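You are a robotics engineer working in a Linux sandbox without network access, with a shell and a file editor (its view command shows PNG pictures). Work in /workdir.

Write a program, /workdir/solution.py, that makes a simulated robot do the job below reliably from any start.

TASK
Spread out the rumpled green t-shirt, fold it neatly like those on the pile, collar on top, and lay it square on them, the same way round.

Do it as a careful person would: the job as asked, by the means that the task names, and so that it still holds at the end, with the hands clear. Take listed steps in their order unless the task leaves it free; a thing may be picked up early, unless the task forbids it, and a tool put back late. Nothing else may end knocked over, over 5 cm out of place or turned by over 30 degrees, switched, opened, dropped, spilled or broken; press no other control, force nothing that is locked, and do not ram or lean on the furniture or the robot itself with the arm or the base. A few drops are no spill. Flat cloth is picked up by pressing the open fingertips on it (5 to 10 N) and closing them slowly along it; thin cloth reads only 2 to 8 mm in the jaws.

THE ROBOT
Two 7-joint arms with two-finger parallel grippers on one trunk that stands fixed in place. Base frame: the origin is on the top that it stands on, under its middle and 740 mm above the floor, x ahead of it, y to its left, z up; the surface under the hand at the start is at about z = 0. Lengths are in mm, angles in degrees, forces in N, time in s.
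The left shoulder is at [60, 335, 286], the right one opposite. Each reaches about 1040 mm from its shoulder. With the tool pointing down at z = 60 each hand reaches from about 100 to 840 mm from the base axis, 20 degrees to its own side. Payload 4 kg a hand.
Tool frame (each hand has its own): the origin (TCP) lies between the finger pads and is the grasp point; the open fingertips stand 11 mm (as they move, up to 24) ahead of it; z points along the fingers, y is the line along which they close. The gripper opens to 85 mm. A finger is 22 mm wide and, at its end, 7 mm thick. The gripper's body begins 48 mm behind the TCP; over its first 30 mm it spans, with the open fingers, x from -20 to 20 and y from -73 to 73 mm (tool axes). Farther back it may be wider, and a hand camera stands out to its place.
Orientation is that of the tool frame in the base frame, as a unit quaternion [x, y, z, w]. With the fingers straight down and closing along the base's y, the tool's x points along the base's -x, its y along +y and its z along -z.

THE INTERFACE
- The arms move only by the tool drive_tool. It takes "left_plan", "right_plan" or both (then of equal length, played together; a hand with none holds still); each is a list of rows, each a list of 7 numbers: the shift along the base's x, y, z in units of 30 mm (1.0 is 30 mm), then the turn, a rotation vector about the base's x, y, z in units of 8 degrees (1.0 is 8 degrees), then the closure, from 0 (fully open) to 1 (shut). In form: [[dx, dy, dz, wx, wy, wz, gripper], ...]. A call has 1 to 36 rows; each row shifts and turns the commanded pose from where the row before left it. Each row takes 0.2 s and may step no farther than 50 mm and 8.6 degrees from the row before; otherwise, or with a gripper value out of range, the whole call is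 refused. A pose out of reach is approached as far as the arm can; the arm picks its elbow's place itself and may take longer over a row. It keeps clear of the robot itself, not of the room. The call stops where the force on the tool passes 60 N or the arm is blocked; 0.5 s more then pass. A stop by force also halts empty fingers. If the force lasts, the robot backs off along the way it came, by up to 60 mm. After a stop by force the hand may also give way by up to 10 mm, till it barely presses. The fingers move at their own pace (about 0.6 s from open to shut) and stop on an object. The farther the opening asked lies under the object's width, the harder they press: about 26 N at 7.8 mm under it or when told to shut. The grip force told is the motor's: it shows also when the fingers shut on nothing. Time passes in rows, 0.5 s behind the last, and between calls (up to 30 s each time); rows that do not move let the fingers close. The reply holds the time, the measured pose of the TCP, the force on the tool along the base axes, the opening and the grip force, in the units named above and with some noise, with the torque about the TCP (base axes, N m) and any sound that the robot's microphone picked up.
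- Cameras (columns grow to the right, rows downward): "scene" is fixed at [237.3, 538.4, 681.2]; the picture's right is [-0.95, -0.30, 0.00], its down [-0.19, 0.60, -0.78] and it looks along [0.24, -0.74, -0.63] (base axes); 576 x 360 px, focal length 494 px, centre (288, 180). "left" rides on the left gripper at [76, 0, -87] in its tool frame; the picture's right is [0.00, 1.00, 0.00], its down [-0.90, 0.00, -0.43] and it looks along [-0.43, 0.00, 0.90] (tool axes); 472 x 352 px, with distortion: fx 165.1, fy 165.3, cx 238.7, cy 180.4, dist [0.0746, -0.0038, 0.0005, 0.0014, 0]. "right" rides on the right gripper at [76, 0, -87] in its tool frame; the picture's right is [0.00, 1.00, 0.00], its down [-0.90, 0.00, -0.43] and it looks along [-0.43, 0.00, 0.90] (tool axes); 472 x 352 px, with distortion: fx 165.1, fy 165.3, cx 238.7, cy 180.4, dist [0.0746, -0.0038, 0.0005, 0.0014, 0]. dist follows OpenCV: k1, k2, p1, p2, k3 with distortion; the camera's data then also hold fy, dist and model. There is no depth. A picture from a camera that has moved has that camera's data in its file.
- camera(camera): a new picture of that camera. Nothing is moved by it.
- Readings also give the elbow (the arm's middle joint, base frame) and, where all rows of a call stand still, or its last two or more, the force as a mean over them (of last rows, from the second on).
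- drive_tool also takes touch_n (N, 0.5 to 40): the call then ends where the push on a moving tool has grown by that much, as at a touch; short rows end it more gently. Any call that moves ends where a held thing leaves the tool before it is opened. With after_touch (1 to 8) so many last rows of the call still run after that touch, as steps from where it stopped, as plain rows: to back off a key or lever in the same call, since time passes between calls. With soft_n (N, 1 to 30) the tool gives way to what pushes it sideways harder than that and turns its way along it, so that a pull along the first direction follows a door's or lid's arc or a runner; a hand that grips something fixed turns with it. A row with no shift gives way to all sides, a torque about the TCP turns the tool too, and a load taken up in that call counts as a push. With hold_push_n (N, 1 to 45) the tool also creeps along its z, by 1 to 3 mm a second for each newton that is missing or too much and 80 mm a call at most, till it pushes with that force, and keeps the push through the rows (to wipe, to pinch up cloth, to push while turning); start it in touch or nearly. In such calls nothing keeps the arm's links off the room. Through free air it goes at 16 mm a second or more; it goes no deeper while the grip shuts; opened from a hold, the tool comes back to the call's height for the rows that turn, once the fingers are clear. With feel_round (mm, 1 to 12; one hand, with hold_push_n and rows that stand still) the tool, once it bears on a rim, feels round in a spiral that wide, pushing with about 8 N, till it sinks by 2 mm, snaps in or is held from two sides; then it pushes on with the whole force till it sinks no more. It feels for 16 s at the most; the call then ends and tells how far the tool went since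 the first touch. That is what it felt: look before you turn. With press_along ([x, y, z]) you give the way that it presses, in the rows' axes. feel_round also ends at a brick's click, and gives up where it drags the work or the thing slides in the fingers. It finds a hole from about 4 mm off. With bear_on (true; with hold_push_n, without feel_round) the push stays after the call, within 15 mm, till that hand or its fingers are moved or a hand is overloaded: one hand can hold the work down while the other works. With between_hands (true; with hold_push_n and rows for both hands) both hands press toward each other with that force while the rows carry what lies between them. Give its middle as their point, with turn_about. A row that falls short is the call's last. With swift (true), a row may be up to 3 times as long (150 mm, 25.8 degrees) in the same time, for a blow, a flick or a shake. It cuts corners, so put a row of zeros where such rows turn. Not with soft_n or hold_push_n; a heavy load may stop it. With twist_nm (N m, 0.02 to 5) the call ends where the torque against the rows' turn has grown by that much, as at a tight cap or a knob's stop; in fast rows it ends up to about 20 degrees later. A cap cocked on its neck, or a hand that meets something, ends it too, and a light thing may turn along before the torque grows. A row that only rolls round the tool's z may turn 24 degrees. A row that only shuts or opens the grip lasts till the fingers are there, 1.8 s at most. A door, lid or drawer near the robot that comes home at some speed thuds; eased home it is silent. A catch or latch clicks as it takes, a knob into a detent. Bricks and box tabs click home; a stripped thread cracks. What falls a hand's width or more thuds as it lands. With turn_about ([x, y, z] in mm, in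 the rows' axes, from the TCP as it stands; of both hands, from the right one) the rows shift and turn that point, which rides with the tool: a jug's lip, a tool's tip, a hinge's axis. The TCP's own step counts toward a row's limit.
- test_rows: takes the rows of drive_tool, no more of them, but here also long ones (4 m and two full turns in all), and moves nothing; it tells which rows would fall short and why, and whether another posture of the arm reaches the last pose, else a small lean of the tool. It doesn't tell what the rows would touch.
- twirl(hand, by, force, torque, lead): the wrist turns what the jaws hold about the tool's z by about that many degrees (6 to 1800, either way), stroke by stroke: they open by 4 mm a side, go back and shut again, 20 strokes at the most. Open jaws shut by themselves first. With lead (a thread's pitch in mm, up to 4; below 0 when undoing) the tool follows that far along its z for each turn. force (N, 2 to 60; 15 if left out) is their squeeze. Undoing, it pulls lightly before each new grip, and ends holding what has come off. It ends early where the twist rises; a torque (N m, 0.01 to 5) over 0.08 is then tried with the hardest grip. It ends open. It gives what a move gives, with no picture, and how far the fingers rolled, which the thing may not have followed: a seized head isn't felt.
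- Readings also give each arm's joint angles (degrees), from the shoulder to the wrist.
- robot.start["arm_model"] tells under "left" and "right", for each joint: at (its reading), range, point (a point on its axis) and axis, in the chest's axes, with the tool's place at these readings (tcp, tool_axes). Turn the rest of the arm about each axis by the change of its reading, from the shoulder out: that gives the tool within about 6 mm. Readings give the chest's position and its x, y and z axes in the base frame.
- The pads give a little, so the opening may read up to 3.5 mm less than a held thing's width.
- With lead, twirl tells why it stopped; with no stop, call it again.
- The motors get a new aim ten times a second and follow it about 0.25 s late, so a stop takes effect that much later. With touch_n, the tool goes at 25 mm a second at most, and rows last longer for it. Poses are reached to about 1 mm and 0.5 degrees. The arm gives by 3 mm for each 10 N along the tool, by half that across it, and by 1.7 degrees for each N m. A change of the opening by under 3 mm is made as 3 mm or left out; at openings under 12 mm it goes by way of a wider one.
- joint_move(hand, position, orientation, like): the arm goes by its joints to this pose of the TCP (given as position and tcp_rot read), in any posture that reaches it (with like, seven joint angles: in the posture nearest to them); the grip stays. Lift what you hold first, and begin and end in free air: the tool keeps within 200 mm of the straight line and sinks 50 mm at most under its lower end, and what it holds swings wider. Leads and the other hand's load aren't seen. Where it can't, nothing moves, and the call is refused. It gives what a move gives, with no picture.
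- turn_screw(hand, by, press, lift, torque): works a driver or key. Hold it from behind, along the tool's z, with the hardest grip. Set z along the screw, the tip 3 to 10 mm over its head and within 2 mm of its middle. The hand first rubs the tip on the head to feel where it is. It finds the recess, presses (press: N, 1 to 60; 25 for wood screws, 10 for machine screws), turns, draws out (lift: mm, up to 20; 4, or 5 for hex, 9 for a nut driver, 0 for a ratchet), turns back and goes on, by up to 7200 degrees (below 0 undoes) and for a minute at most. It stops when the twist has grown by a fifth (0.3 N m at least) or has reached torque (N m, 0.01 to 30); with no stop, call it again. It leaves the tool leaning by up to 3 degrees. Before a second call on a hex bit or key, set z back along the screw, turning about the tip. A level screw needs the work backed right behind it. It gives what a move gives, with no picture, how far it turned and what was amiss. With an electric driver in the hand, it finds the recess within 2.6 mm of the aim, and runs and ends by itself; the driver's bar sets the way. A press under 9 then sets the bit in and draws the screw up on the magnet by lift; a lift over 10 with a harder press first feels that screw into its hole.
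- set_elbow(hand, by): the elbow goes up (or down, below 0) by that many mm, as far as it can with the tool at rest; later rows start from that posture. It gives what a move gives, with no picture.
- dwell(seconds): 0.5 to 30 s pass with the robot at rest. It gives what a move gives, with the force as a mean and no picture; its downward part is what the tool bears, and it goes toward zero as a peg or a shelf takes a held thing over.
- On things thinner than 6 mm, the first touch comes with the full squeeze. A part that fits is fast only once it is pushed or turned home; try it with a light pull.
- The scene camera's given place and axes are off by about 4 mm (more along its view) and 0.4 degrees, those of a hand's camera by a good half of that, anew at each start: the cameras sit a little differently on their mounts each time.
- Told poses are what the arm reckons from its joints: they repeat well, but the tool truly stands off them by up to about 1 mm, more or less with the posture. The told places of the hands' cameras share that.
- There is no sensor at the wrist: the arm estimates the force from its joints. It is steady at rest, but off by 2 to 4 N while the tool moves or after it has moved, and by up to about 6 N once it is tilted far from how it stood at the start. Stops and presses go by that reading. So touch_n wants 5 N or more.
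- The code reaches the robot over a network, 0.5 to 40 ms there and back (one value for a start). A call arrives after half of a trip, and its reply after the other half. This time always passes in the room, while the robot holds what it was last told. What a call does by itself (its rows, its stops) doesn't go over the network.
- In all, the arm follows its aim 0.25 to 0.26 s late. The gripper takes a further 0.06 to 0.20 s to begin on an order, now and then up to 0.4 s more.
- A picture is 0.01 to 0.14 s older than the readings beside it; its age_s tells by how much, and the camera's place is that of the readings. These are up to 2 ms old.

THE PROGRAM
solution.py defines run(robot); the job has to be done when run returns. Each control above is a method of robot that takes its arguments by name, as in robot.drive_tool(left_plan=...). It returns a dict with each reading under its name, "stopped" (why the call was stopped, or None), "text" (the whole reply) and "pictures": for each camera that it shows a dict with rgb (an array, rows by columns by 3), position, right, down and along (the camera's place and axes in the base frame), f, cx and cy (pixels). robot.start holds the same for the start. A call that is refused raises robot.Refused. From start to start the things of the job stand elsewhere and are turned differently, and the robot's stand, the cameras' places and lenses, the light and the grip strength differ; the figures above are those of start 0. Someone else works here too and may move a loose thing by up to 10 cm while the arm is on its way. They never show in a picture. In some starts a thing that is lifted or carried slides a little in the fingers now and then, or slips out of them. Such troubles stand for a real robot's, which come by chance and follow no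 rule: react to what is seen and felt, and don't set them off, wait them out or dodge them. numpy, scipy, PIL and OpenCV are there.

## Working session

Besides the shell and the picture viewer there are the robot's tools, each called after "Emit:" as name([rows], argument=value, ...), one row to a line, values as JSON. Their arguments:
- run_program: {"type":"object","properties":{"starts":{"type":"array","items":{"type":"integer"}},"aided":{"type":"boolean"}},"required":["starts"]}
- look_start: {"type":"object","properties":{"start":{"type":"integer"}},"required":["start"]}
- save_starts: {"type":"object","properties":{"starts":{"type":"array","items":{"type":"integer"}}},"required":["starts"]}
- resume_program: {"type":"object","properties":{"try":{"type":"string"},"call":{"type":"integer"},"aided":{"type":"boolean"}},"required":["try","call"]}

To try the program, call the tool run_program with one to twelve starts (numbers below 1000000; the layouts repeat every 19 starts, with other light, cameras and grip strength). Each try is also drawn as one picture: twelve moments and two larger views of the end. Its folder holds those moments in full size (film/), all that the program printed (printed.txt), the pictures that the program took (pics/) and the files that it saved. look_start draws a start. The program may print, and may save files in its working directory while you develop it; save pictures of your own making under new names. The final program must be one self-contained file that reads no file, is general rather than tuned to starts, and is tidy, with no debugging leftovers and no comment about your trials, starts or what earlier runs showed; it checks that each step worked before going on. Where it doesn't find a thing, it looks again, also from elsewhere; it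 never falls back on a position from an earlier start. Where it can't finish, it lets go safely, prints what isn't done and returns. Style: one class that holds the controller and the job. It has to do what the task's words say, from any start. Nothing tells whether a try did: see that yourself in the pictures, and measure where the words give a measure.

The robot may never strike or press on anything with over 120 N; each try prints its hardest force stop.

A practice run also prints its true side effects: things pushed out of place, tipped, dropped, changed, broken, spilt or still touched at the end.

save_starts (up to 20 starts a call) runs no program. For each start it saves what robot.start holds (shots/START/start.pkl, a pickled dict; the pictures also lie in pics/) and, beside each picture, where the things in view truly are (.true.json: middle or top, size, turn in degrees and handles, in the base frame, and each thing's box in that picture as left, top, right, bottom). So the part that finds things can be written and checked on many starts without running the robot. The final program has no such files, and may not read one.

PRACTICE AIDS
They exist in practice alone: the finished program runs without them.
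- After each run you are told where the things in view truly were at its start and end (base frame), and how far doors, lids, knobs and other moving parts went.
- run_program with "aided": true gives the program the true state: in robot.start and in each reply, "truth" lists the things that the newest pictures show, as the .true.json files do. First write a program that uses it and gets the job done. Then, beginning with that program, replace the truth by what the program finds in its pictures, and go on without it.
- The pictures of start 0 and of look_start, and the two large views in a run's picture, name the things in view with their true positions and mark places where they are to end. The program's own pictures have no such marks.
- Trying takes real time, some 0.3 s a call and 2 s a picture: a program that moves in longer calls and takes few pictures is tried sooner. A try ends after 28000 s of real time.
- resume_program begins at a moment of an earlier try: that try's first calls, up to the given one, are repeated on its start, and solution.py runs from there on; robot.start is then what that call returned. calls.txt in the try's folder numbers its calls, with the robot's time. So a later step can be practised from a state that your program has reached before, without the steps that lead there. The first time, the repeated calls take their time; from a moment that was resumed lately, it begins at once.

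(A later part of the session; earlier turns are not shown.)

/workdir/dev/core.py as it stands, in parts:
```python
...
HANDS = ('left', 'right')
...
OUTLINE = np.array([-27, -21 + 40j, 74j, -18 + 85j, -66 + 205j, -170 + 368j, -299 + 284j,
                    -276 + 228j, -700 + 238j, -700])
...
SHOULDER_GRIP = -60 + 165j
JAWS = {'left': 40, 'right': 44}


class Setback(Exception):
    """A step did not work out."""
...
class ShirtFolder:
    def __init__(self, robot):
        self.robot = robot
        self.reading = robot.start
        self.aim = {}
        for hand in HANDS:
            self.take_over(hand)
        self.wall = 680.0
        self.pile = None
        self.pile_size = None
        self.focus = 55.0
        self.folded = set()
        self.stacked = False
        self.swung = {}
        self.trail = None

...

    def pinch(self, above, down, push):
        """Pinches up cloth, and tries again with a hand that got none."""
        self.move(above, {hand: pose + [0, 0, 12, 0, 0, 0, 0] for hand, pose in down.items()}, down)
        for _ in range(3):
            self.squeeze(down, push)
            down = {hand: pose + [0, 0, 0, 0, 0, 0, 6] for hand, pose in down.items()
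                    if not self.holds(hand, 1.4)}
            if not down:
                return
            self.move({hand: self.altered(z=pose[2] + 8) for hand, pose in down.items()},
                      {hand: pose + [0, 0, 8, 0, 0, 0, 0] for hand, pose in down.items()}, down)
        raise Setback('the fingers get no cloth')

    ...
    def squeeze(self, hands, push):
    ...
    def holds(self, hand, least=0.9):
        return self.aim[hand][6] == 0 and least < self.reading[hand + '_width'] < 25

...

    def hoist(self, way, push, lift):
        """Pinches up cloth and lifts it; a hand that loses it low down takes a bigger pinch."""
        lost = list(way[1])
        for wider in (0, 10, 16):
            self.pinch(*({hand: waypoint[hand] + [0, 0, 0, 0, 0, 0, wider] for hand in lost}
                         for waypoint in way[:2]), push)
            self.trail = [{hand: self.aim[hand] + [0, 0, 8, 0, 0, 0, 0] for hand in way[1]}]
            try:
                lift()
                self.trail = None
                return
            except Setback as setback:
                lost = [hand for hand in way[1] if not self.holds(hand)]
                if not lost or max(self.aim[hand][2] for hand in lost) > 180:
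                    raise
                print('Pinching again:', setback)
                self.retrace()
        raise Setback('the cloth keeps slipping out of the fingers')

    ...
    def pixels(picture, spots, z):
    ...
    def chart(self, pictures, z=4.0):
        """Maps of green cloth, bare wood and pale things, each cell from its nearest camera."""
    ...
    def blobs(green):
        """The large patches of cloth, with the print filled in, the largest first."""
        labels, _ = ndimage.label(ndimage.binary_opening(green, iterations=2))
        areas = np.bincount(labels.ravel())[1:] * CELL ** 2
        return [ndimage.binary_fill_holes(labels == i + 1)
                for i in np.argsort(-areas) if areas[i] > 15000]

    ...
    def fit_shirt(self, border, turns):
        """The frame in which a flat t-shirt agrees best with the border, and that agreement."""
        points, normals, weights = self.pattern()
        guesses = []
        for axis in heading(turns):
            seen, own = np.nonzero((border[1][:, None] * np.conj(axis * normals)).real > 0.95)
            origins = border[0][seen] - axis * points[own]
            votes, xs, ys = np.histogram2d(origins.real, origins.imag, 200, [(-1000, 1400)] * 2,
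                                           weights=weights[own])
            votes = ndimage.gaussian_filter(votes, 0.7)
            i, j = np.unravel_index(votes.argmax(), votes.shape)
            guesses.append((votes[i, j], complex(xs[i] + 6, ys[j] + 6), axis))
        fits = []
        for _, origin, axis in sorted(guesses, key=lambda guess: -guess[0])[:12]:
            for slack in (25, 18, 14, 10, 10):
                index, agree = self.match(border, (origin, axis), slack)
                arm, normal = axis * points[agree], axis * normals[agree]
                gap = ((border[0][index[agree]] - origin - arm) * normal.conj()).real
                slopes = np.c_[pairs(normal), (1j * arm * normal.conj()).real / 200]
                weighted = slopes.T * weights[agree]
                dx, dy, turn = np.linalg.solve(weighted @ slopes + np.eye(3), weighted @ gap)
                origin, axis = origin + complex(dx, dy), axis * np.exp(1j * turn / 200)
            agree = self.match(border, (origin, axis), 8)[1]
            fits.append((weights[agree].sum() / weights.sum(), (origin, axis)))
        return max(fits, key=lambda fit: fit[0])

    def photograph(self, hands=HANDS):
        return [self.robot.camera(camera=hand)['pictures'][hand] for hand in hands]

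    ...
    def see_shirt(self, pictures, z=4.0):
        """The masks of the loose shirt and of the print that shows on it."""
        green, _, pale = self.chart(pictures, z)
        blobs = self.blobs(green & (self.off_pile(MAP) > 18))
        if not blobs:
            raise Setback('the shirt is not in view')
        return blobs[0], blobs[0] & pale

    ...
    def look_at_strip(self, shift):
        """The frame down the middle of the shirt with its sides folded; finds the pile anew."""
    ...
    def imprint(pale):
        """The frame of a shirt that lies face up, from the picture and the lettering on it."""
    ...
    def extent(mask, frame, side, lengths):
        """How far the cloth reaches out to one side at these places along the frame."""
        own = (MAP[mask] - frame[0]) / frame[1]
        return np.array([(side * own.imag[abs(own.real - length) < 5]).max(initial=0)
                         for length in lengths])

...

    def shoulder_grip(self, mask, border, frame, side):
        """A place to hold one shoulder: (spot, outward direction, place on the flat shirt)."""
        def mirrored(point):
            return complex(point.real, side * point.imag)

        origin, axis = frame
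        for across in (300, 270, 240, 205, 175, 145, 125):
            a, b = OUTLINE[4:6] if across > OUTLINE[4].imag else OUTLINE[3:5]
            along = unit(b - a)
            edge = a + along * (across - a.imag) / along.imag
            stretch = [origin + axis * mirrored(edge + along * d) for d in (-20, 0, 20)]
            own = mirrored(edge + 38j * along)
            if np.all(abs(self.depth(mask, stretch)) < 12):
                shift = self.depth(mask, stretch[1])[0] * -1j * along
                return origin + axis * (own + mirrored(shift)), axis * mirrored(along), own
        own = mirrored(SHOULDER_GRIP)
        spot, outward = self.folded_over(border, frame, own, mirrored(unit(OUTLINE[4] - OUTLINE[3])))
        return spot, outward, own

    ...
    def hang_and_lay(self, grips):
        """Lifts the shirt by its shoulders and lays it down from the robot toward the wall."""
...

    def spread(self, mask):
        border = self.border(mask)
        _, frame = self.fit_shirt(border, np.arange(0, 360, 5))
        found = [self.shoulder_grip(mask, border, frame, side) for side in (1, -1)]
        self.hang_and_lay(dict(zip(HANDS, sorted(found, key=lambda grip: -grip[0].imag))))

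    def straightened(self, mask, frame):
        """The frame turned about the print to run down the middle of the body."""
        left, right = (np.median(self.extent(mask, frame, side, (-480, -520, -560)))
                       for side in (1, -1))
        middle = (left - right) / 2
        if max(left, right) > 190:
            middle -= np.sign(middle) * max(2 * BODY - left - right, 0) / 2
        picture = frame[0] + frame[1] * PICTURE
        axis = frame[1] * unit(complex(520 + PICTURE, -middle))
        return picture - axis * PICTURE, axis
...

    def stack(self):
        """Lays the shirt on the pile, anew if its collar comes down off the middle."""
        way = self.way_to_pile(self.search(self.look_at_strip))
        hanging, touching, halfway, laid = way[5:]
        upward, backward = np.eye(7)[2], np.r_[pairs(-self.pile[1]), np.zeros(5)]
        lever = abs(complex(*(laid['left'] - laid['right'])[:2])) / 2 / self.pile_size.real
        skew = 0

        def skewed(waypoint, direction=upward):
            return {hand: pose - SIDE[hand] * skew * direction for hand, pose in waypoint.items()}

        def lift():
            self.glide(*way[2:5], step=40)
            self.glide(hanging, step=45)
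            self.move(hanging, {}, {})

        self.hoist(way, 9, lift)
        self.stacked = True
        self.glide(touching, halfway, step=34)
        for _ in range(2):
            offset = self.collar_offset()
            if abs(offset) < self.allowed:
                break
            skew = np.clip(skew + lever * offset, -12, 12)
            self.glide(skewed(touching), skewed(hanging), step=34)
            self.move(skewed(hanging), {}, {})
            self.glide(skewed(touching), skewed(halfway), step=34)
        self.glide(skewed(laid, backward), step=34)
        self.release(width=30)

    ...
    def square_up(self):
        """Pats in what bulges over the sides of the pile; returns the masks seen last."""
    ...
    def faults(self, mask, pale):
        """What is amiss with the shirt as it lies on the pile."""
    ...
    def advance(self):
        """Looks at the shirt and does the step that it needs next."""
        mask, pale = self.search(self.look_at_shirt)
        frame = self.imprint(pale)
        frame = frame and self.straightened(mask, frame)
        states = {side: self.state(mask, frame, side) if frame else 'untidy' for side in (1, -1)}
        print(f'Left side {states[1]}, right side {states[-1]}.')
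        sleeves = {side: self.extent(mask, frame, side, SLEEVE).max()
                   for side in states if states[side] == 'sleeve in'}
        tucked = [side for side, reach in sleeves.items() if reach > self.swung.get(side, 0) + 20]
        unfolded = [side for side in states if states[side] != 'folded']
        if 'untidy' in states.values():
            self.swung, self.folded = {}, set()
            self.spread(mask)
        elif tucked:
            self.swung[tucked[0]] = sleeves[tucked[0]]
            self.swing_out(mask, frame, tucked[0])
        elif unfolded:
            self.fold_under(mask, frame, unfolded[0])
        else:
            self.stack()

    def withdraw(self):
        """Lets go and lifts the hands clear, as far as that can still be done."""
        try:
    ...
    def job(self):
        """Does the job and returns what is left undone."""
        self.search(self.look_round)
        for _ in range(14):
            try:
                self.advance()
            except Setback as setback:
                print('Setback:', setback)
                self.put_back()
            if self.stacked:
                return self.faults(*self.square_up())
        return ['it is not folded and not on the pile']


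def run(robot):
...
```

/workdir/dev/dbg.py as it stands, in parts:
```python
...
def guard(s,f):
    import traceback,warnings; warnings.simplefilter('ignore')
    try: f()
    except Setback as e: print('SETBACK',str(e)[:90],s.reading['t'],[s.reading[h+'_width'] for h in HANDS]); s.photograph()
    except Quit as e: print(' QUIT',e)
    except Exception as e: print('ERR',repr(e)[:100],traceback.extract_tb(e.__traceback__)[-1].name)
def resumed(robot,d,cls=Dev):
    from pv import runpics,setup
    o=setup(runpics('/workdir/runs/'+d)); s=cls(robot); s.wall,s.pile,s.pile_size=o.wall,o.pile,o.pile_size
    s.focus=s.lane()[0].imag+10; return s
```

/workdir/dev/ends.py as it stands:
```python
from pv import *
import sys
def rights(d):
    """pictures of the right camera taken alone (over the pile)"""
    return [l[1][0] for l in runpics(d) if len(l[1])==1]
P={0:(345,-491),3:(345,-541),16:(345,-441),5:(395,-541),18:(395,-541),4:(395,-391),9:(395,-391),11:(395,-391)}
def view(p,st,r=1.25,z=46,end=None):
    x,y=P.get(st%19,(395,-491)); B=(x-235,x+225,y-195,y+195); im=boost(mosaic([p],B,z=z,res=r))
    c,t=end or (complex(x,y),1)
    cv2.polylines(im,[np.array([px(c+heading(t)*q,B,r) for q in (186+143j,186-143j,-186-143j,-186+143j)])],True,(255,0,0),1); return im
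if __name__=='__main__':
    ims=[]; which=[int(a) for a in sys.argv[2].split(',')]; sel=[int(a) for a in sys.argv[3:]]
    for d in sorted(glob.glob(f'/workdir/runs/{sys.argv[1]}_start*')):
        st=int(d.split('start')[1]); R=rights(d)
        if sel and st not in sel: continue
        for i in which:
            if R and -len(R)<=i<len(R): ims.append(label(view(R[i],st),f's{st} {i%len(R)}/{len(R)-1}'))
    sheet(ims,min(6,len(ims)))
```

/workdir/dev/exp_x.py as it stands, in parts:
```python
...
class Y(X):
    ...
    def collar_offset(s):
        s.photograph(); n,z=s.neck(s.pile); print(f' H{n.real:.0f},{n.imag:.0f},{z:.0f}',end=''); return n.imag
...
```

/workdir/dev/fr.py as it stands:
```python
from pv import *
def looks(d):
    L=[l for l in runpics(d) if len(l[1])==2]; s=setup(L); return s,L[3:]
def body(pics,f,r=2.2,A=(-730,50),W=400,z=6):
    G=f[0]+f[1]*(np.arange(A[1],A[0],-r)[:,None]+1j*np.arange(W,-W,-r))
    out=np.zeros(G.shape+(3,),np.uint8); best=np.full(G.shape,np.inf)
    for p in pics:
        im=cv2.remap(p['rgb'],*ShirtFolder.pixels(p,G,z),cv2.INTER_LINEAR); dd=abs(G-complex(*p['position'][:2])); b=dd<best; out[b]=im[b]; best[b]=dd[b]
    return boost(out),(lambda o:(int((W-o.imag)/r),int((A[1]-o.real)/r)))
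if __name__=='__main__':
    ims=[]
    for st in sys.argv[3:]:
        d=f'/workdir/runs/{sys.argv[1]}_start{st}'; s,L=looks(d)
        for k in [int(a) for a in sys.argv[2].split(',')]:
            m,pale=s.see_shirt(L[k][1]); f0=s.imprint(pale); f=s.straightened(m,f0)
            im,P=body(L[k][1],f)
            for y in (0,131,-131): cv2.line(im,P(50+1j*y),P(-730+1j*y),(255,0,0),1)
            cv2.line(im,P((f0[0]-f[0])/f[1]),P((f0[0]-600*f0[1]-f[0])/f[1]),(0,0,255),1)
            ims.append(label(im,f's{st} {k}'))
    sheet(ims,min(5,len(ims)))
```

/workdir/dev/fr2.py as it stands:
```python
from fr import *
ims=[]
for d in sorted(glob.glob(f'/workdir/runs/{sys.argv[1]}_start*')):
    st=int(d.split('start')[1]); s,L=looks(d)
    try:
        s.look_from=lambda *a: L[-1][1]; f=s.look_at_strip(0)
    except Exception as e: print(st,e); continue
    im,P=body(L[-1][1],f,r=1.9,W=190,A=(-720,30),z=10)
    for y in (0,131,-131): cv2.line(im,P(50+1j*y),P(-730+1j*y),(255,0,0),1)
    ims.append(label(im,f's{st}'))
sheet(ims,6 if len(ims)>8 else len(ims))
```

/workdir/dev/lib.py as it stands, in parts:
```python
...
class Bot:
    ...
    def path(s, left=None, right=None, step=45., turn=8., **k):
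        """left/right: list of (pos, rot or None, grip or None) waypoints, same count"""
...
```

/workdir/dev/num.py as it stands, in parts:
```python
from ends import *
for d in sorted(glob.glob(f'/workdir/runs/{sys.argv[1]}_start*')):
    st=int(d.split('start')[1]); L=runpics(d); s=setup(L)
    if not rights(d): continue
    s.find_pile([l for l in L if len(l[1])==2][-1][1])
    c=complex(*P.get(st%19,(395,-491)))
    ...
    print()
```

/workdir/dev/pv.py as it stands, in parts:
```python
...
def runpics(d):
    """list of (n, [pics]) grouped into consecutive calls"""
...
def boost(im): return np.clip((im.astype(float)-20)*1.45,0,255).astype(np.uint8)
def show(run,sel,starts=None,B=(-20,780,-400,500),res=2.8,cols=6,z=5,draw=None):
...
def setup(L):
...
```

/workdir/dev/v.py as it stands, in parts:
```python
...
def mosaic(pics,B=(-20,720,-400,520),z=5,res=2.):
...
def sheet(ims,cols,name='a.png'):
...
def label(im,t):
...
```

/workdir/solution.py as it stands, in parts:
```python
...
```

View /tmp/e1.png

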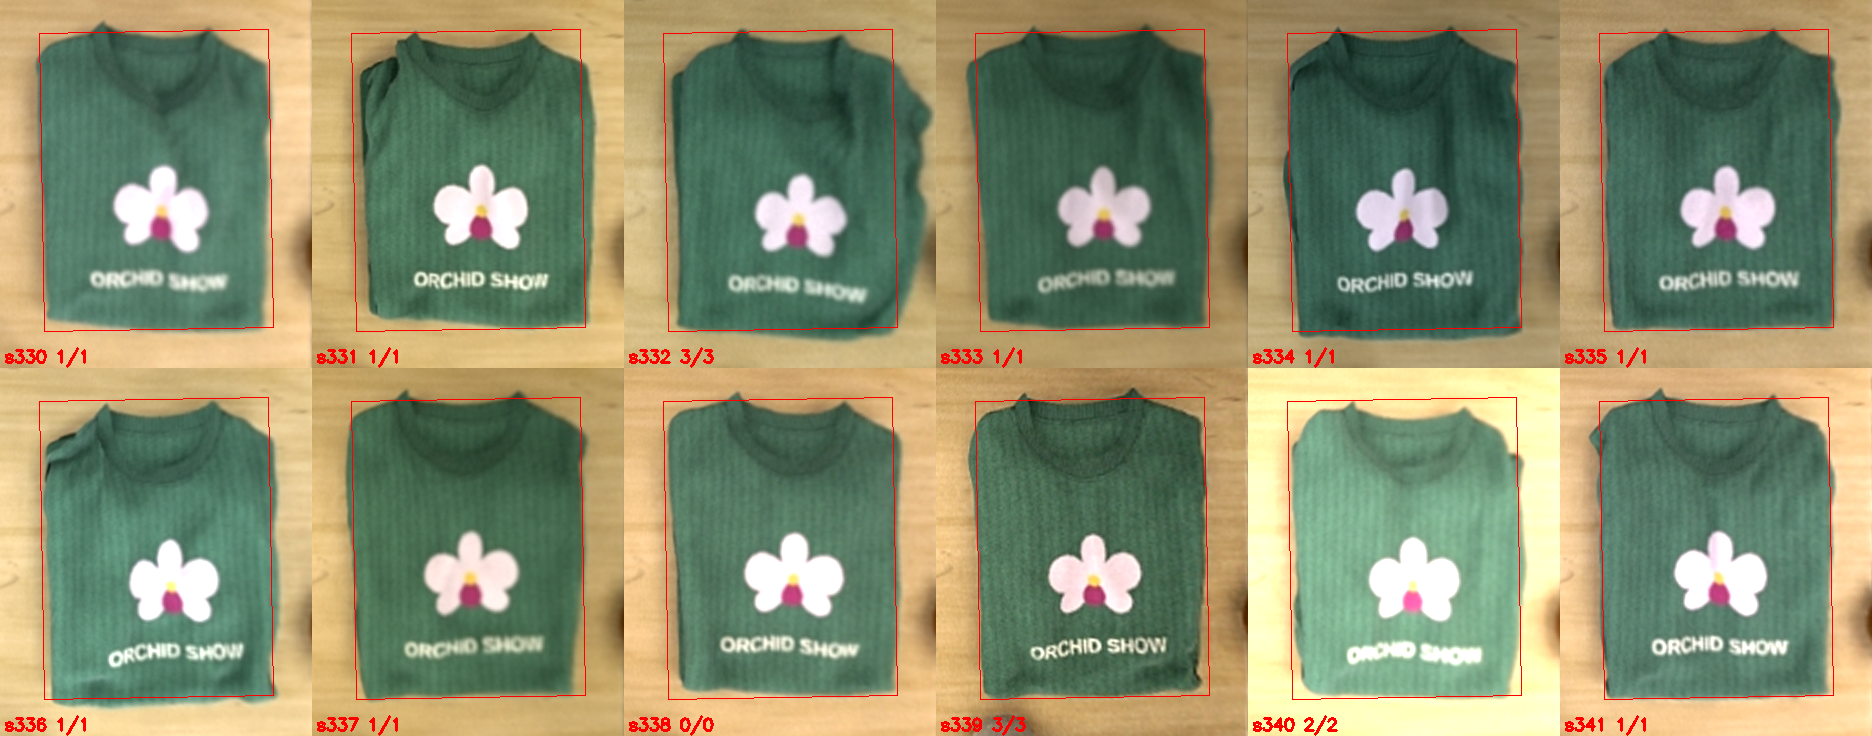

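View /workdir/dev/a.png

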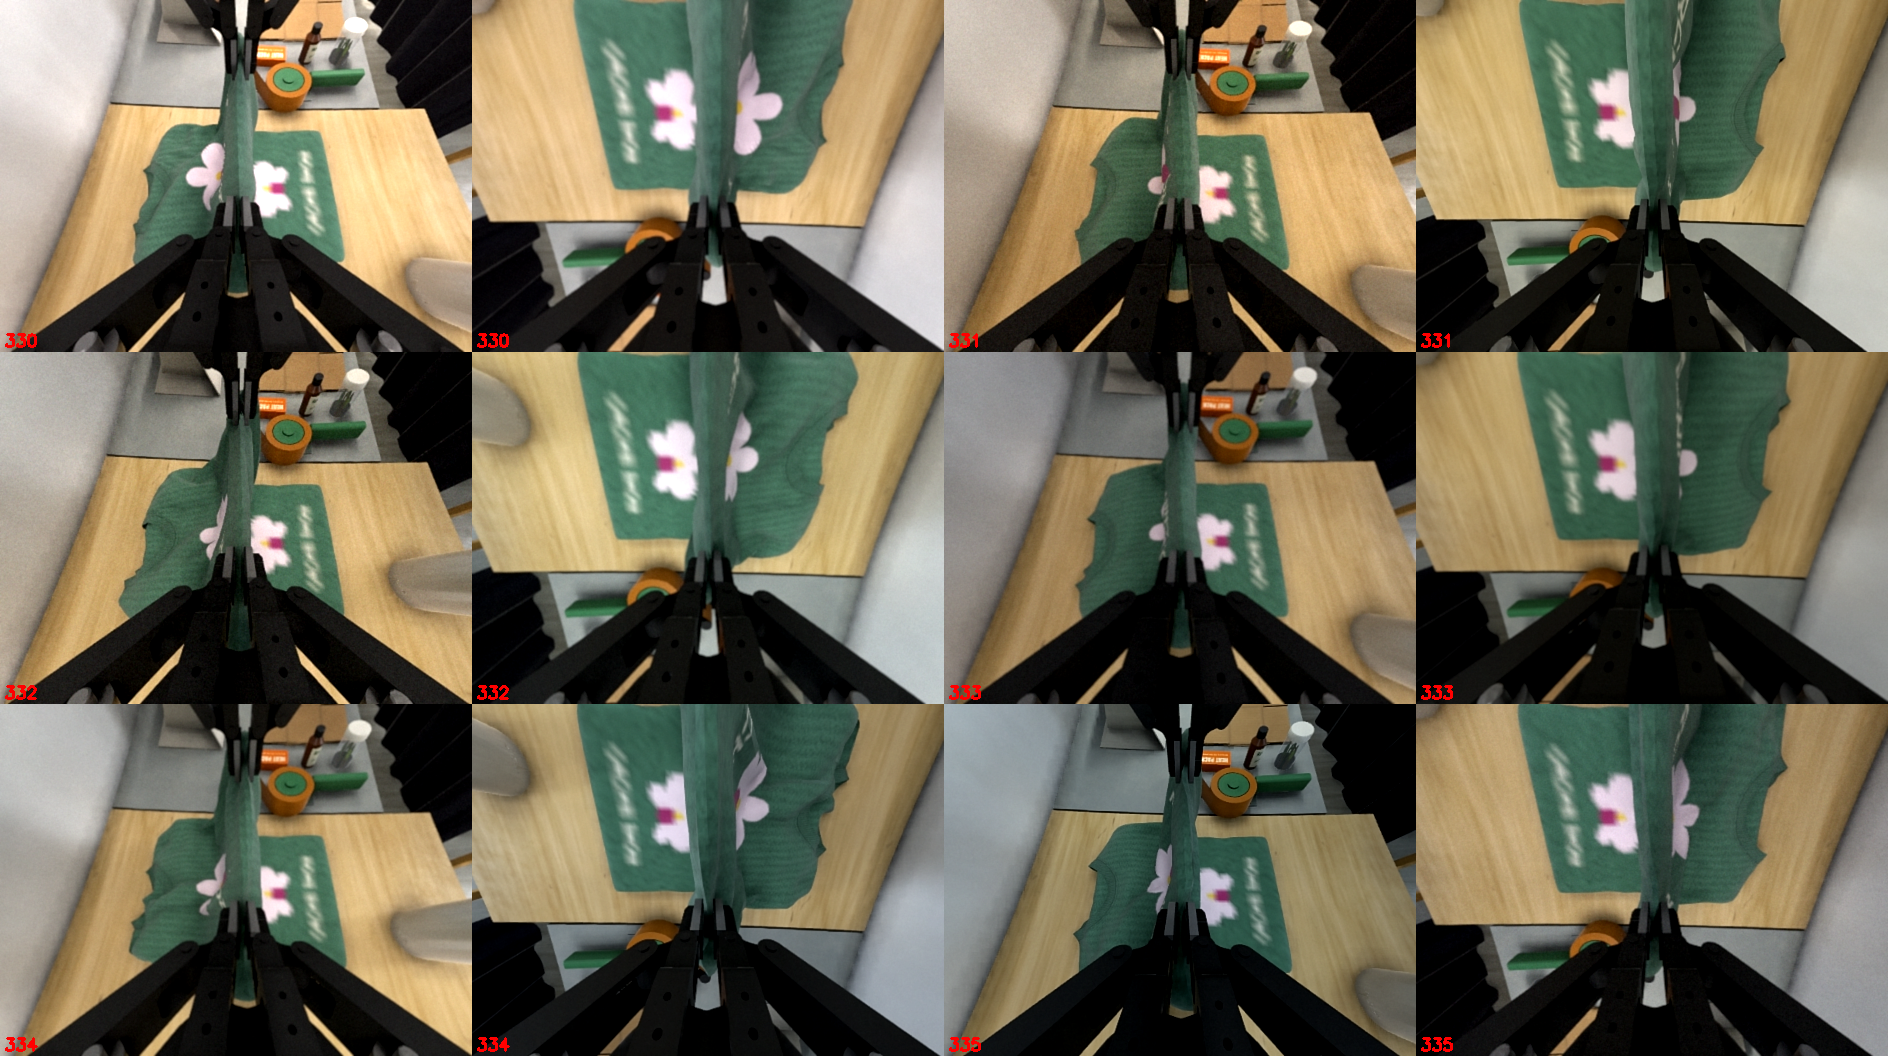

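```bash
cd /workdir/dev; sed -i "s/L=\[l for l in runpics(d) if len(l\[1\])==2\]; s=setup(L); return/L=[l for l in runpics(d) if len(l[1])==2 and l[1][0]['position'][2]>450]; s=setup(L); return/" fr.py; sed -i "s/if len(l\[1\])==2\]\[-1\]/if len(l[1])==2 and l[1][0]['position'][2]>450][-1]/" num.py; python num.py 057; python fr2.py 057; cp a.png /tmp/e0.png; python fr.py 057 -5,-4,-3,-2 332; cp a.png /tmp/e1.png; python ends.py 057 0,1,2,3 332; python - <<'EOF'
import cv2,numpy as np
a,b=cv2.imread('/tmp/e1.png'),cv2.imread('a.png'); W=max(a.shape[1],b.shape[1])
cv2.imwrite('/tmp/e1.png',np.vstack([np.pad(i,((0,0),(0,W-i.shape[1]),(0,0))) for i in (a,b)]))
EOF
grep -n "" ../runs/057_start332/calls.txt | sed -n 66,74p | cut -c1-200
```

```text
330 err-3+3j 1.5 355+279j far/near 8 -2 | 146@150 154@70 | 147@140 142@80 
331 err-2-6j 1.2 354+280j far/near -2 -7 | 149@120 166@60 | 132@80 158@70 
332 err-8-5j 1.3 354+279j far/near -0 6 | 133@110 197@90 | 133@100 187@90 | 133@100 185@90 | 132@70 186@80 
333 err-4+2j 1.6 354+278j far/near 4 -6 | 153@120 162@80 | 153@120 149@20 
334 err-5+1j 1.5 360+283j far/near 2 9 | 149@0 160@80 | 149@-10 146@70 
335 err-4-1j 1.1 355+278j far/near -2 -4 | 153@110 161@100 | 138@-40 155@90 
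336 err-7-2j 1.0 356+280j far/near -4 3 | 149@100 159@100 | 138@50 150@80 
337 err-4+2j 1.2 355+279j far/near 8 -6 | 150@60 154@70 | 150@70 147@130 
338 err-3-1j 1.2 352+277j far/near 6 -8 | 137@110 149@130 
339 err2+1j 1.4 358+280j far/near 144 73 | 733@120 0@-160 | 516@-160 125@110 | 151@100 151@90 | 151@100 142@80 
340 err-6-0j 1.2 352+276j far/near -6 -3 | 137@-110 159@90 | 137@-110 155@120 | 138@-70 151@-20 
341 err-3+4j 1.6 357+281j far/near 10 -3 | 163@120 153@100 | 155@140 147@90 
66:66 134.9 s camera
67:67 135.1 s test_rows
68:68 139.2 s drive_tool
69:69 140.9 s drive_tool
70:70 142.6 s drive_tool
71:71 146.4 s drive_tool
72:72 151.1 s drive_tool
73:73 154.6 s drive_tool
74:74 155.7 s drive_tool
```

View /tmp/e0.png

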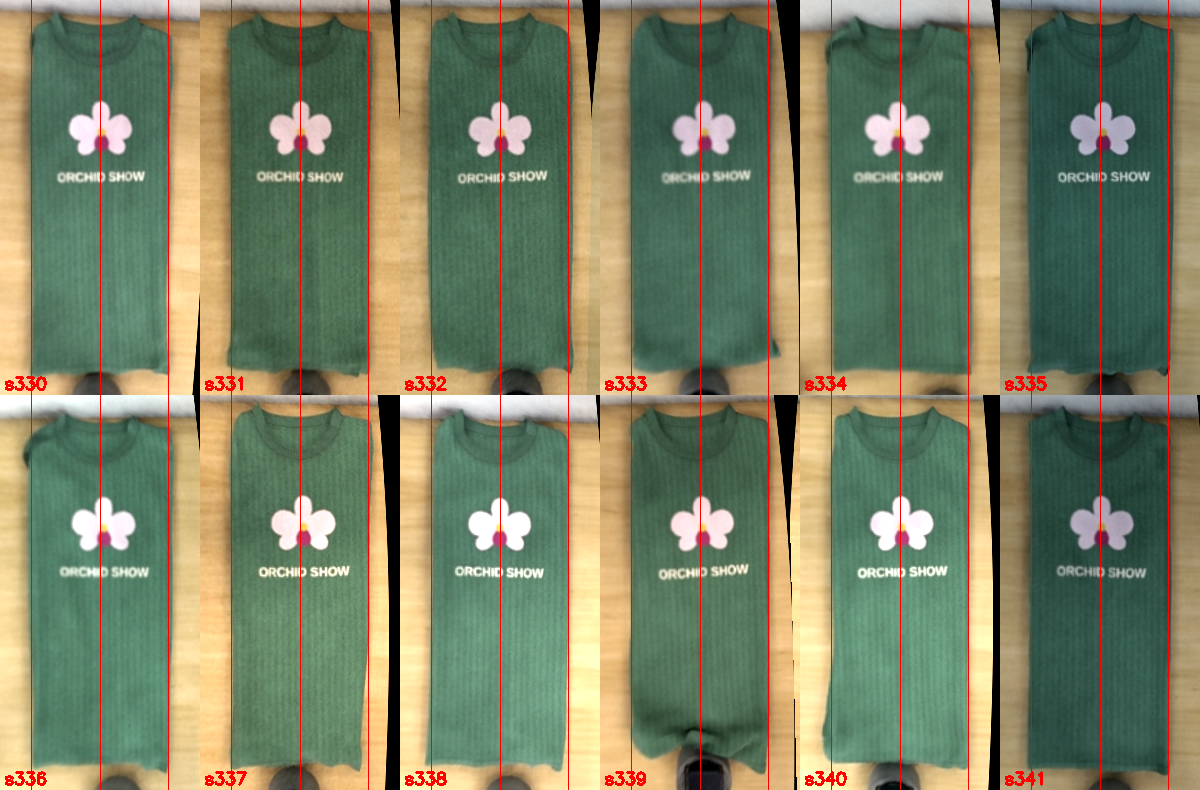

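View /tmp/e1.png

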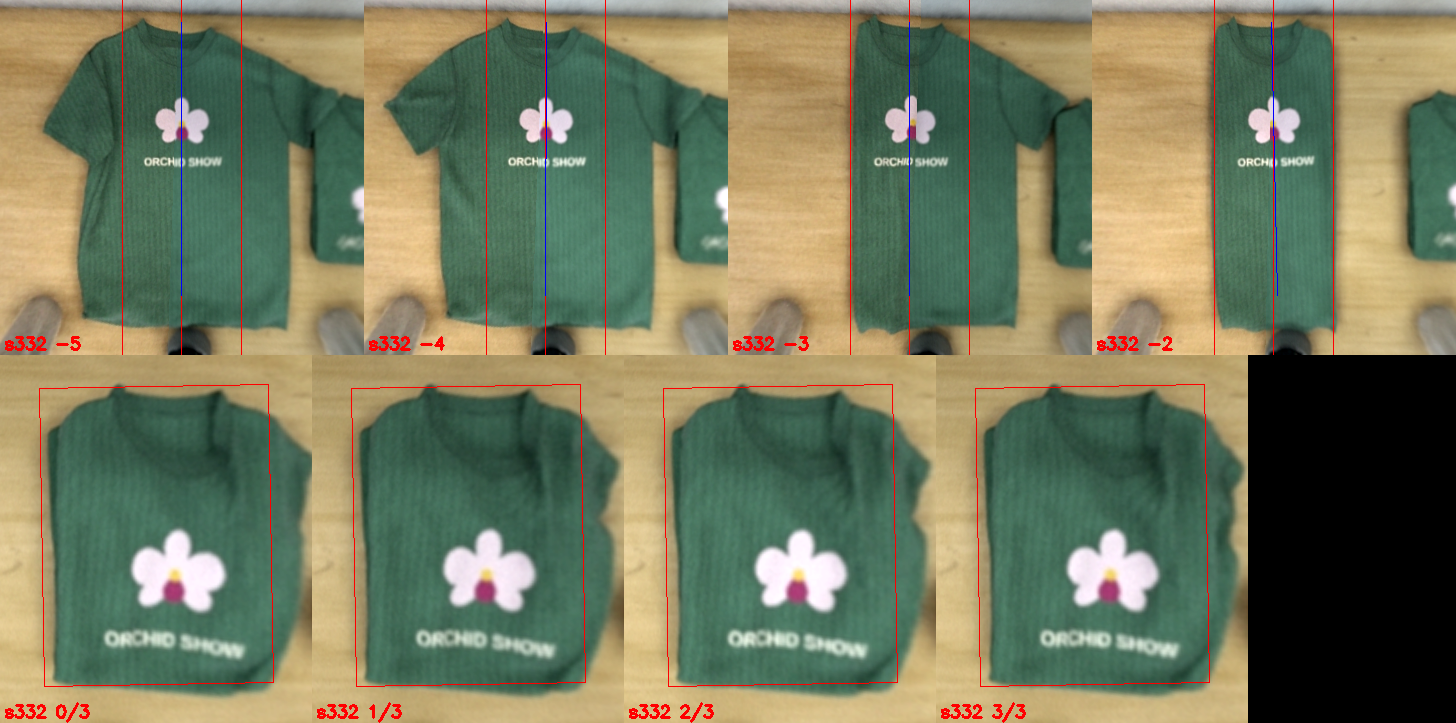

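```bash
cd /workdir/dev; cat > hl.py <<'EOF'
from fr import *
import re
def data(run):
    for d in sorted(glob.glob(f'/workdir/runs/{run}_start*')):
        s,L=looks(d); s.look_from=lambda *a: L[-1][1]; s.look_at_strip(0)
        H=[l[1] for l in runpics(d) if len(l[1])==2 and l[1][0]['position'][2]<450]
        T=re.findall(r' H(-?\d+),(-?\d+),(-?\d+)',open(d+'/printed.txt').read())
        for k,p in enumerate(H): yield d[-3:],s,p,([float(v) for v in T[k]] if k<len(T) else [np.nan]*3)
def neck(s,mask,w=100,sc=1):
    across=np.arange(-170,171,2.5)
    top=s.extent(mask,(s.pile[0],s.pile[1]*1j),-1,across)
    fits=[]
    for off in np.arange(-60,61,1.):
        on=abs(across-off)<w; x=across[on]-off
        e=top[on]-np.interp(abs(x)/sc,OUTLINE[:5].imag,OUTLINE[:5].real)
        e-=np.polyval(np.polyfit(x,e,1),x)
        fits.append((np.minimum(abs(e),12).mean(),off))
    return min(fits)
if __name__=='__main__':
    ims=[]
    for st,s,P,T in data(sys.argv[1]):
        out=[]
        for p in P:
            m=s.chart([p],10.)[0]; m=[b for b in s.blobs(m)][0]; out.append(neck(s,m))
        print(st,T,*[f'{c:.1f} {o:.0f} ({o-T[1]:.0f}) |' for c,o in out])
        r=1.5; G=s.pile[0]+s.pile[1]*(np.arange(260,60,-r)[:,None]+1j*np.arange(220,-220,-r))
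        im=boost(cv2.remap(P[1]['rgb'],*s.pixels(P[1],G,10.),cv2.INTER_LINEAR))
        if T[0]>0: cv2.circle(im,(int((220-T[1])/r),int((260-T[0])/r)),2,(255,0,0),-1)
        cv2.line(im,(int((220-out[1][1])/r),0),(int((220-out[1][1])/r),25),(0,0,255),1)
        ims.append(label(im,st))
    sheet(ims,5)
EOF
python hl.py 057
```

```text
330 [214.0, 20.0, 4.0] 7.7 -38 (-58) | 4.0 16 (-4) |
330 [209.0, 12.0, 5.0] 7.1 -43 (-55) | 3.2 4 (-8) |
331 [199.0, 16.0, 13.0] 8.0 -50 (-66) | 2.8 8 (-8) |
331 [198.0, 5.0, 12.0] 3.4 -20 (-25) | 2.7 -7 (-12) |
332 [207.0, 23.0, 5.0] 8.5 -49 (-72) | 4.4 33 (10) |
332 [205.0, 14.0, 5.0] 7.7 -43 (-57) | 4.1 10 (-4) |
333 [202.0, 17.0, 5.0] 8.2 -53 (-70) | 2.4 17 (0) |
333 [204.0, 1.0, 3.0] 7.6 -40 (-41) | 2.3 0 (-1) |
334 [215.0, 2.0, 7.0] 6.5 -48 (-50) | 5.0 -2 (-4) |
335 [202.0, 3.0, 7.0] 8.1 -50 (-53) | 2.2 0 (-3) |
336 [203.0, -14.0, 5.0] 4.3 -20 (-6) | 3.4 -15 (-1) |
336 [203.0, -7.0, 6.0] 8.8 -49 (-42) | 3.4 -10 (-3) |
337 [214.0, -2.0, 4.0] 4.7 -20 (-18) | 3.7 5 (7) |
338 [198.0, 22.0, 19.0] 8.9 -58 (-80) | 3.2 10 (-12) |
338 [199.0, -2.0, 8.0] 7.9 -50 (-48) | 2.3 -8 (-6) |
339 [197.0, 16.0, 2.0] 4.8 5 (-11) | 4.4 15 (-1) |
339 [197.0, 7.0, 4.0] 4.1 -5 (-12) | 3.8 5 (-2) |
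340 [204.0, 12.0, 6.0] 7.9 -48 (-60) | 4.7 5 (-7) |
340 [207.0, 5.0, 6.0] 3.8 -12 (-17) | 4.0 0 (-5) |
341 [199.0, 4.0, 4.0] 5.1 -20 (-24) | 3.3 5 (1) |
```

View /workdir/dev/a.png

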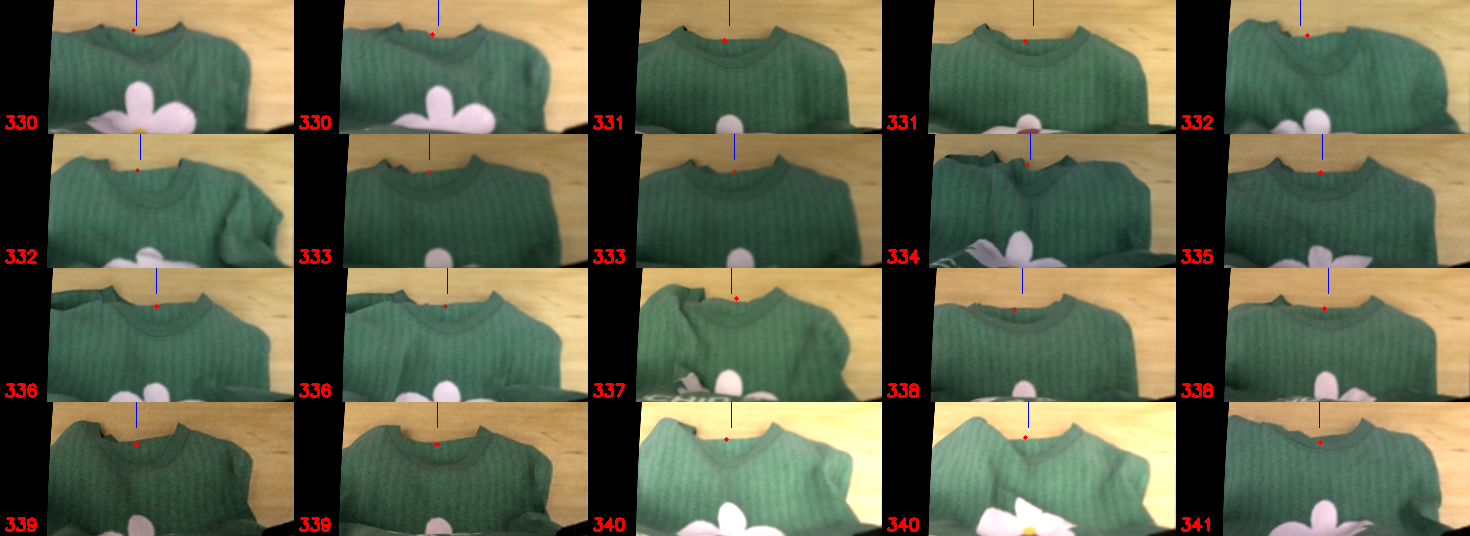

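```bash
cd /workdir/dev; cat > nk2.py <<'EOF'
from hl import *
for d in sorted(glob.glob('/workdir/runs/057_start*')):
    s,L=looks(d); T=re.findall(r'fo n(-?\d+)',open(d+'/printed.txt').read()); out=[]
    for k in (-4,-3):
        m,pale=s.see_shirt(L[k][1]); f=s.straightened(m,s.imprint(pale))
        class Q: pile=(f[0]-400*f[1],f[1]); extent=staticmethod(s.extent)
        out.append(neck(Q,m))
    print(d[-3:],T,*[f'{c:.1f} {o:.0f} |' for c,o in out])
EOF
python nk2.py; cut -c1-1500 ../runs/055_start309/printed.txt; echo; cut -c1-1500 ../runs/055_start316/printed.txt; python - <<'EOF'
from pv import *
ims=[]
for st in (309,316):
    L=[l for l in runpics(f'/workdir/runs/055_start{st}') if len(l[1])==2][3:11]
    B=(-20,780,-400,500)
    for n,p in L: ims.append(label(boost(mosaic(p,B,z=5,res=4)),f'{st} {n}'))
sheet(ims,8)
EOF
```

```text
330 ['1'] 3.2 0 | 2.2 2 |
331 ['-0'] 1.7 -4 | 2.4 -6 |
332 ['16'] 2.7 10 | 2.6 7 |
333 ['14'] 1.8 13 | 1.9 10 |
334 ['2'] 6.7 11 | 5.1 -8 |
335 ['6'] 7.7 1 | 2.2 2 |
336 ['9'] 6.4 3 | 6.8 3 |
337 ['16'] 2.0 4 | 1.7 8 |
338 ['7'] 2.0 12 | 2.2 1 |
v 5  uu p 7.6 7.6 so p 6.8 oo p 8.1 7.3 of z25 h235,-51 s306,69 p 8.1 7.3Setback: the left hand has lost the cloth ufSetback: stopped in row 26 (right hand): the arm was blocked (hand on something outside); the commanded pose is now the measured one [rjoint 4  4.0 0.0 ) uuSetback: stopped in row 27 (right hand): the arm was blocked (hand on something outside); the commanded pose is now the measured one [rjoint 4  32.0 0.0 ) uuSetback: stopped in row 26 (right hand): the arm was blocked (hand on something outside); the commanded pose is now the measured one uuSetback: the arms cannot follow the route [ljoint 6  5.0 0.0 ) [ljoint 6  34.0 0.0 ) [rjoint 6  25.0 2.0 ) uu p 8.4 7.6 usSetback: stopped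 in row 14 (left hand): the force on the tool passed its limit at 60 N (the readings are from after the stop); the commanded pose is now the measured one su p 7.3 7.3Setback: a hand has caught more than the shoulder uu p 7.6 4.1Setback: a hand has caught more than the shoulder uu p 6.8 7.3 uu p 7.6 8.1 end ['it is not folded and not on the pile']

v 4  uu p 5.6 6.0 so p 5.6 so p 5.6 so p 4.8 oo p 3.2 3.2 fo z46 h17,-242 s35,-345 p 2.8 3.6 fu p 7.2 0.0 p 0.0 p 0.0Setback: the fingers get no cloth uu p 6.8 0.0 p 0.0 p 0.0Setback: the fingers get no cloth uu p 7.6 0.0 p 0.0 p 0.0Setback: the fingers get no cloth uu p 6.0 8.4Setback: the left hand has lost the cloth uu p 5.2 7.6 ou p 7.2 3.2 uu p 0.0 7.6 p 1.6 su p 6.0 0.0 p 0.0 p 0.0Setback: the fingers get no cloth end ['it is not folded and not on the pile']Traceback (most recent call last):
  File "/workdir/dev/nk2.py", line 5, in <module>
    m,pale=s.see_shirt(L[k][1]); f=s.straightened(m,s.imprint(pale))
                       ~^^^
IndexError: list index out of range
```

View /workdir/dev/a.png

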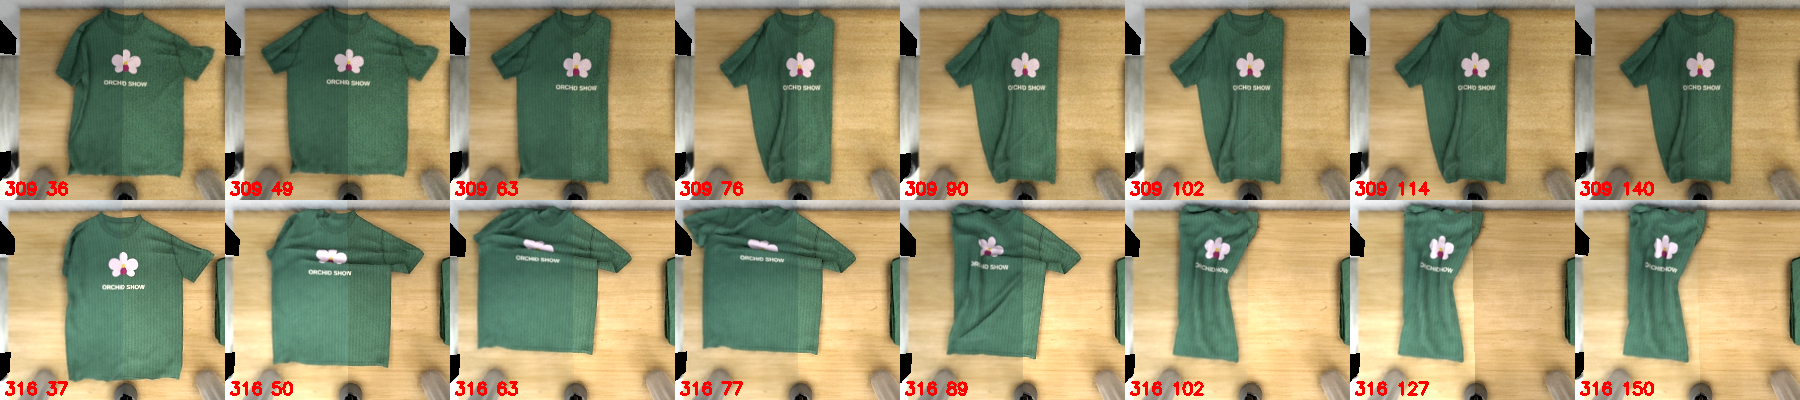

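```bash
cd /workdir/dev; python - <<'EOF'
s=open('core.py').read()
def rep(a,b):
    global s
    assert s.count(a)==1,(s.count(a),a); s=s.replace(a,b)
rep('''    def pinch(self, above, down, push):
        """Pinches up cloth, and tries again with a hand that got none."""''','''    def pinch(self, above, down, push, thickness=SHEET):
        """Pinches up cloth, and tries again with a hand that got less than that thickness."""''')
rep('''        for _ in range(3):
            self.squeeze(down, push)''','''        for least in (thickness, thickness, SHEET):
            self.squeeze(down, push)''')
rep("if not self.holds(hand, 1.4)}","if not self.holds(hand, least)}")
rep("JAWS = {'left': 40, 'right': 44}\n","JAWS = {'left': 40, 'right': 44}\n# The least that the jaws read on one layer of cloth and on a wad of several.\nSHEET, WAD = 1.4, 5.0\n")
rep("    def hoist(self, way, push, lift):","    def hoist(self, way, push, lift, thickness=SHEET):")
rep("for waypoint in way[:2]), push)","for waypoint in way[:2]), push, thickness)")
rep('''        self.hoist(way, 9, lift)
        self.stacked''','''        self.hoist(way, 9, lift, WAD)
        self.stacked''')
rep("abs(offset) < self.allowed","abs(offset) < 13")
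rep('''    def stack(self):''','''    def collar_offset(self):
        """How far left of the pile's middle the half-laid collar lies; zero if it doesn't show."""
        green, _, _ = self.chart(self.photograph(['right']), 10.0)
        across = np.arange(-170, 171, 2.5)
        fits = [(6.5, 0)]
        for mask in self.blobs(green)[:1]:
            edge = self.extent(mask, (self.pile[0], 1j * self.pile[1]), -1, across)
            for offset in range(-60, 61):
                near = abs(across - offset) < 100
                x = across[near] - offset
                gap = edge[near] - np.interp(abs(x), OUTLINE[:5].imag, OUTLINE[:5].real)
                gap -= np.polyval(np.polyfit(x, gap, 1), x)
                fits.append((np.minimum(abs(gap), 12).mean(), offset))
        return min(fits)[1]

    def stack(self):''')
rep('''    def shoulder_grip(self, mask, border, frame, side):''','''    def shoulder_grip(self, mask, border, frame, side, sleeve):''')
rep('''        for across in (300, 270, 240, 205, 175, 145, 125):''','''        for across in (300, 270, 240) * sleeve + (205, 175, 145, 125):''')
rep('''    def spread(self, mask):
        border = self.border(mask)
        _, frame = self.fit_shirt(border, np.arange(0, 360, 5))
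        found = [self.shoulder_grip(mask, border, frame, side) for side in (1, -1)]
        self.hang_and_lay(dict(zip(HANDS, sorted(found, key=lambda grip: -grip[0].imag))))
''','''    def spread(self, mask):
        """Finds the shoulders and lays the shirt out from them, one sleeve at most in hand."""
        self.spreads += 1
        self.swung, self.folded = {}, set()
        border = self.border(mask)
        frame = self.fit_shirt(border, np.arange(0, 360, 5))
        first = self.shoulder_grip(mask, border, frame, -1, True)
        second = self.shoulder_grip(mask, border, frame, 1, abs(first[2].imag) < 220)
        grips = {}
        for hand, (spot, outward, own) in zip(HANDS, sorted((first, second),
                                                           key=lambda grip: -grip[0].imag)):
            excess = max(spot.real - self.wall + 100, 0)
            grips[hand] = spot - excess, outward, own - excess / frame[1]
        self.hang_and_lay(grips)
''')
rep('''        return max(fits, key=lambda fit: fit[0])
''','''        return max(fits, key=lambda fit: fit[0])[1]
''')
rep('''"""The frame in which a flat t-shirt agrees best with the border, and that agreement."""''','''"""The frame in which a flat t-shirt agrees best with the border."""''')
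rep('''            self.swung, self.folded = {}, set()
            self.spread(mask)''','''            self.spread(mask)''')
rep("        self.swung = {}\n","        self.spreads = 0\n        self.swung = {}\n")
rep('''                return self.faults(*self.square_up())
''','''                return self.faults(*self.square_up())
            if self.spreads > 3:
                break
''')
open('core.py','w').write(s)
EOF
cat > chk.py <<'EOF'
from fr import *
from hl import data
import core_056
for st,s,P,T in data('057'):
    s.photograph=lambda h: P[1:]; print(st,T[1],s.collar_offset(),end=' | ')
print()
for d in sorted(glob.glob('/workdir/runs/05[567]_start*')):
    L=[l for l in runpics(d) if len(l[1])==2][:3]; s=setup(L); m,_=s.see_shirt(L[2][1]); out=[]
    s.hang_and_lay=out.append; s.spread(m)
    o=core_056.ShirtFolder(Fake); o.hang_and_lay=out.append; o.spread(m)
    print(d[-3:],f"{s.wall-max(g[0].real for g in out[0].values()):.0f}",max(abs(np.array(out[0][h])-np.array(out[1][h])).max() for h in HANDS).round(1),end=' | ')
EOF
python chk.py
```

```text
330 20.0 16 | 330 12.0 4 | 331 16.0 8 | 331 5.0 -7 | 332 23.0 33 | 332 14.0 10 | 333 17.0 17 | 333 1.0 0 | 334 2.0 -2 | 335 3.0 0 | 336 -14.0 -15 | 336 -7.0 -10 | 337 -2.0 5 | 338 22.0 10 | 338 -2.0 -8 | 339 16.0 15 | 339 7.0 5 | 340 12.0 5 | 340 5.0 0 | 341 4.0 5 | 
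306 257 0.0 | 307 278 0.0 | 308 296 0.0 | 309 247 0.0 | 310 256 0.0 | 311 240 0.0 | 312 291 0.0 | 313 225 0.0 | 314 220 0.0 | 315 211 0.0 | 316 194 0.0 | 317 273 0.0 | 318 262 0.0 | 319 285 0.0 | 320 190 0.0 | 321 275 0.0 | 322 199 0.0 | 323 197 0.0 | 324 285 0.0 | 325 253 0.0 | 326 282 0.0 | 327 281 0.0 | 328 245 0.0 | 329 254 0.0 | 330 254 0.0 | 331 279 0.0 | 332 221 0.0 | 333 222 0.0 | 334 221 0.0 | 335 185 0.0 | 336 271 0.0 | 337 268 0.0 | 338 281 0.0 | 339 190 0.0 | 340 273 0.0 | 341 200 0.0 | 
```

```bash
cd /workdir/dev; python - <<'EOF'
s=open('core.py').read()
def rep(a,b):
    global s
    assert s.count(a)==1,(s.count(a),a); s=s.replace(a,b)
rep('''            if self.spreads > 3:
                break
''','')
rep('''        """Looks at the shirt and does the step that it needs next."""''','''        """Looks at the shirt and does the step that it needs next; false if none is left."""''')
rep('''        if 'untidy' in states.values():
            self.spread(mask)''','''        if 'untidy' in states.values():
            if self.spreads == 3:
                return False
            self.spread(mask)''')
rep('''        else:
            self.stack()
''','''        else:
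            self.stack()
        return True
''')
rep('''                self.advance()
''','''                if not self.advance():
                    break
''')
open('core.py','w').write(s)
EOF
cat > exp_y.py <<'EOF'
import sys; sys.path.insert(0,'/workdir/dev')
from xv import *
class Y(X):
    def collar_offset(s):
        o=super().collar_offset(); print(f' H{o}',end=''); s.own(s.pile); return o
def run(robot):
    s=resumed(robot,'057_start332',Y)
    def f(): s.stack(); print(s.faults(*s.square_up()))
    guard(s,f)
EOF
python mock.py core.py 057_start332 057_start330 | tail -12; cp exp_y.py ../solution.py; sed -n 60,68p ../runs/057_start332/calls.txt
```

```text
Left side open, right side open.
Left side folded, right side open.
Left side folded, right side folded.
Not done with the shirt: it reaches over the edge of the pile; its collar is out of place.
  t 161 calls 92
Left side untidy, right side untidy.
Left side sleeve in, right side open.
Left side open, right side open.
Left side folded, right side open.
Left side folded, right side folded.
The shirt lies folded on the pile.
  t 144 calls 82
60 128.5 s drive_tool
61 132.2 s drive_tool
62 132.2 s camera
63 132.3 s camera
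64 134.8 s drive_tool
65 134.9 s camera
66 134.9 s camera
67 135.1 s test_rows
68 139.2 s drive_tool
```

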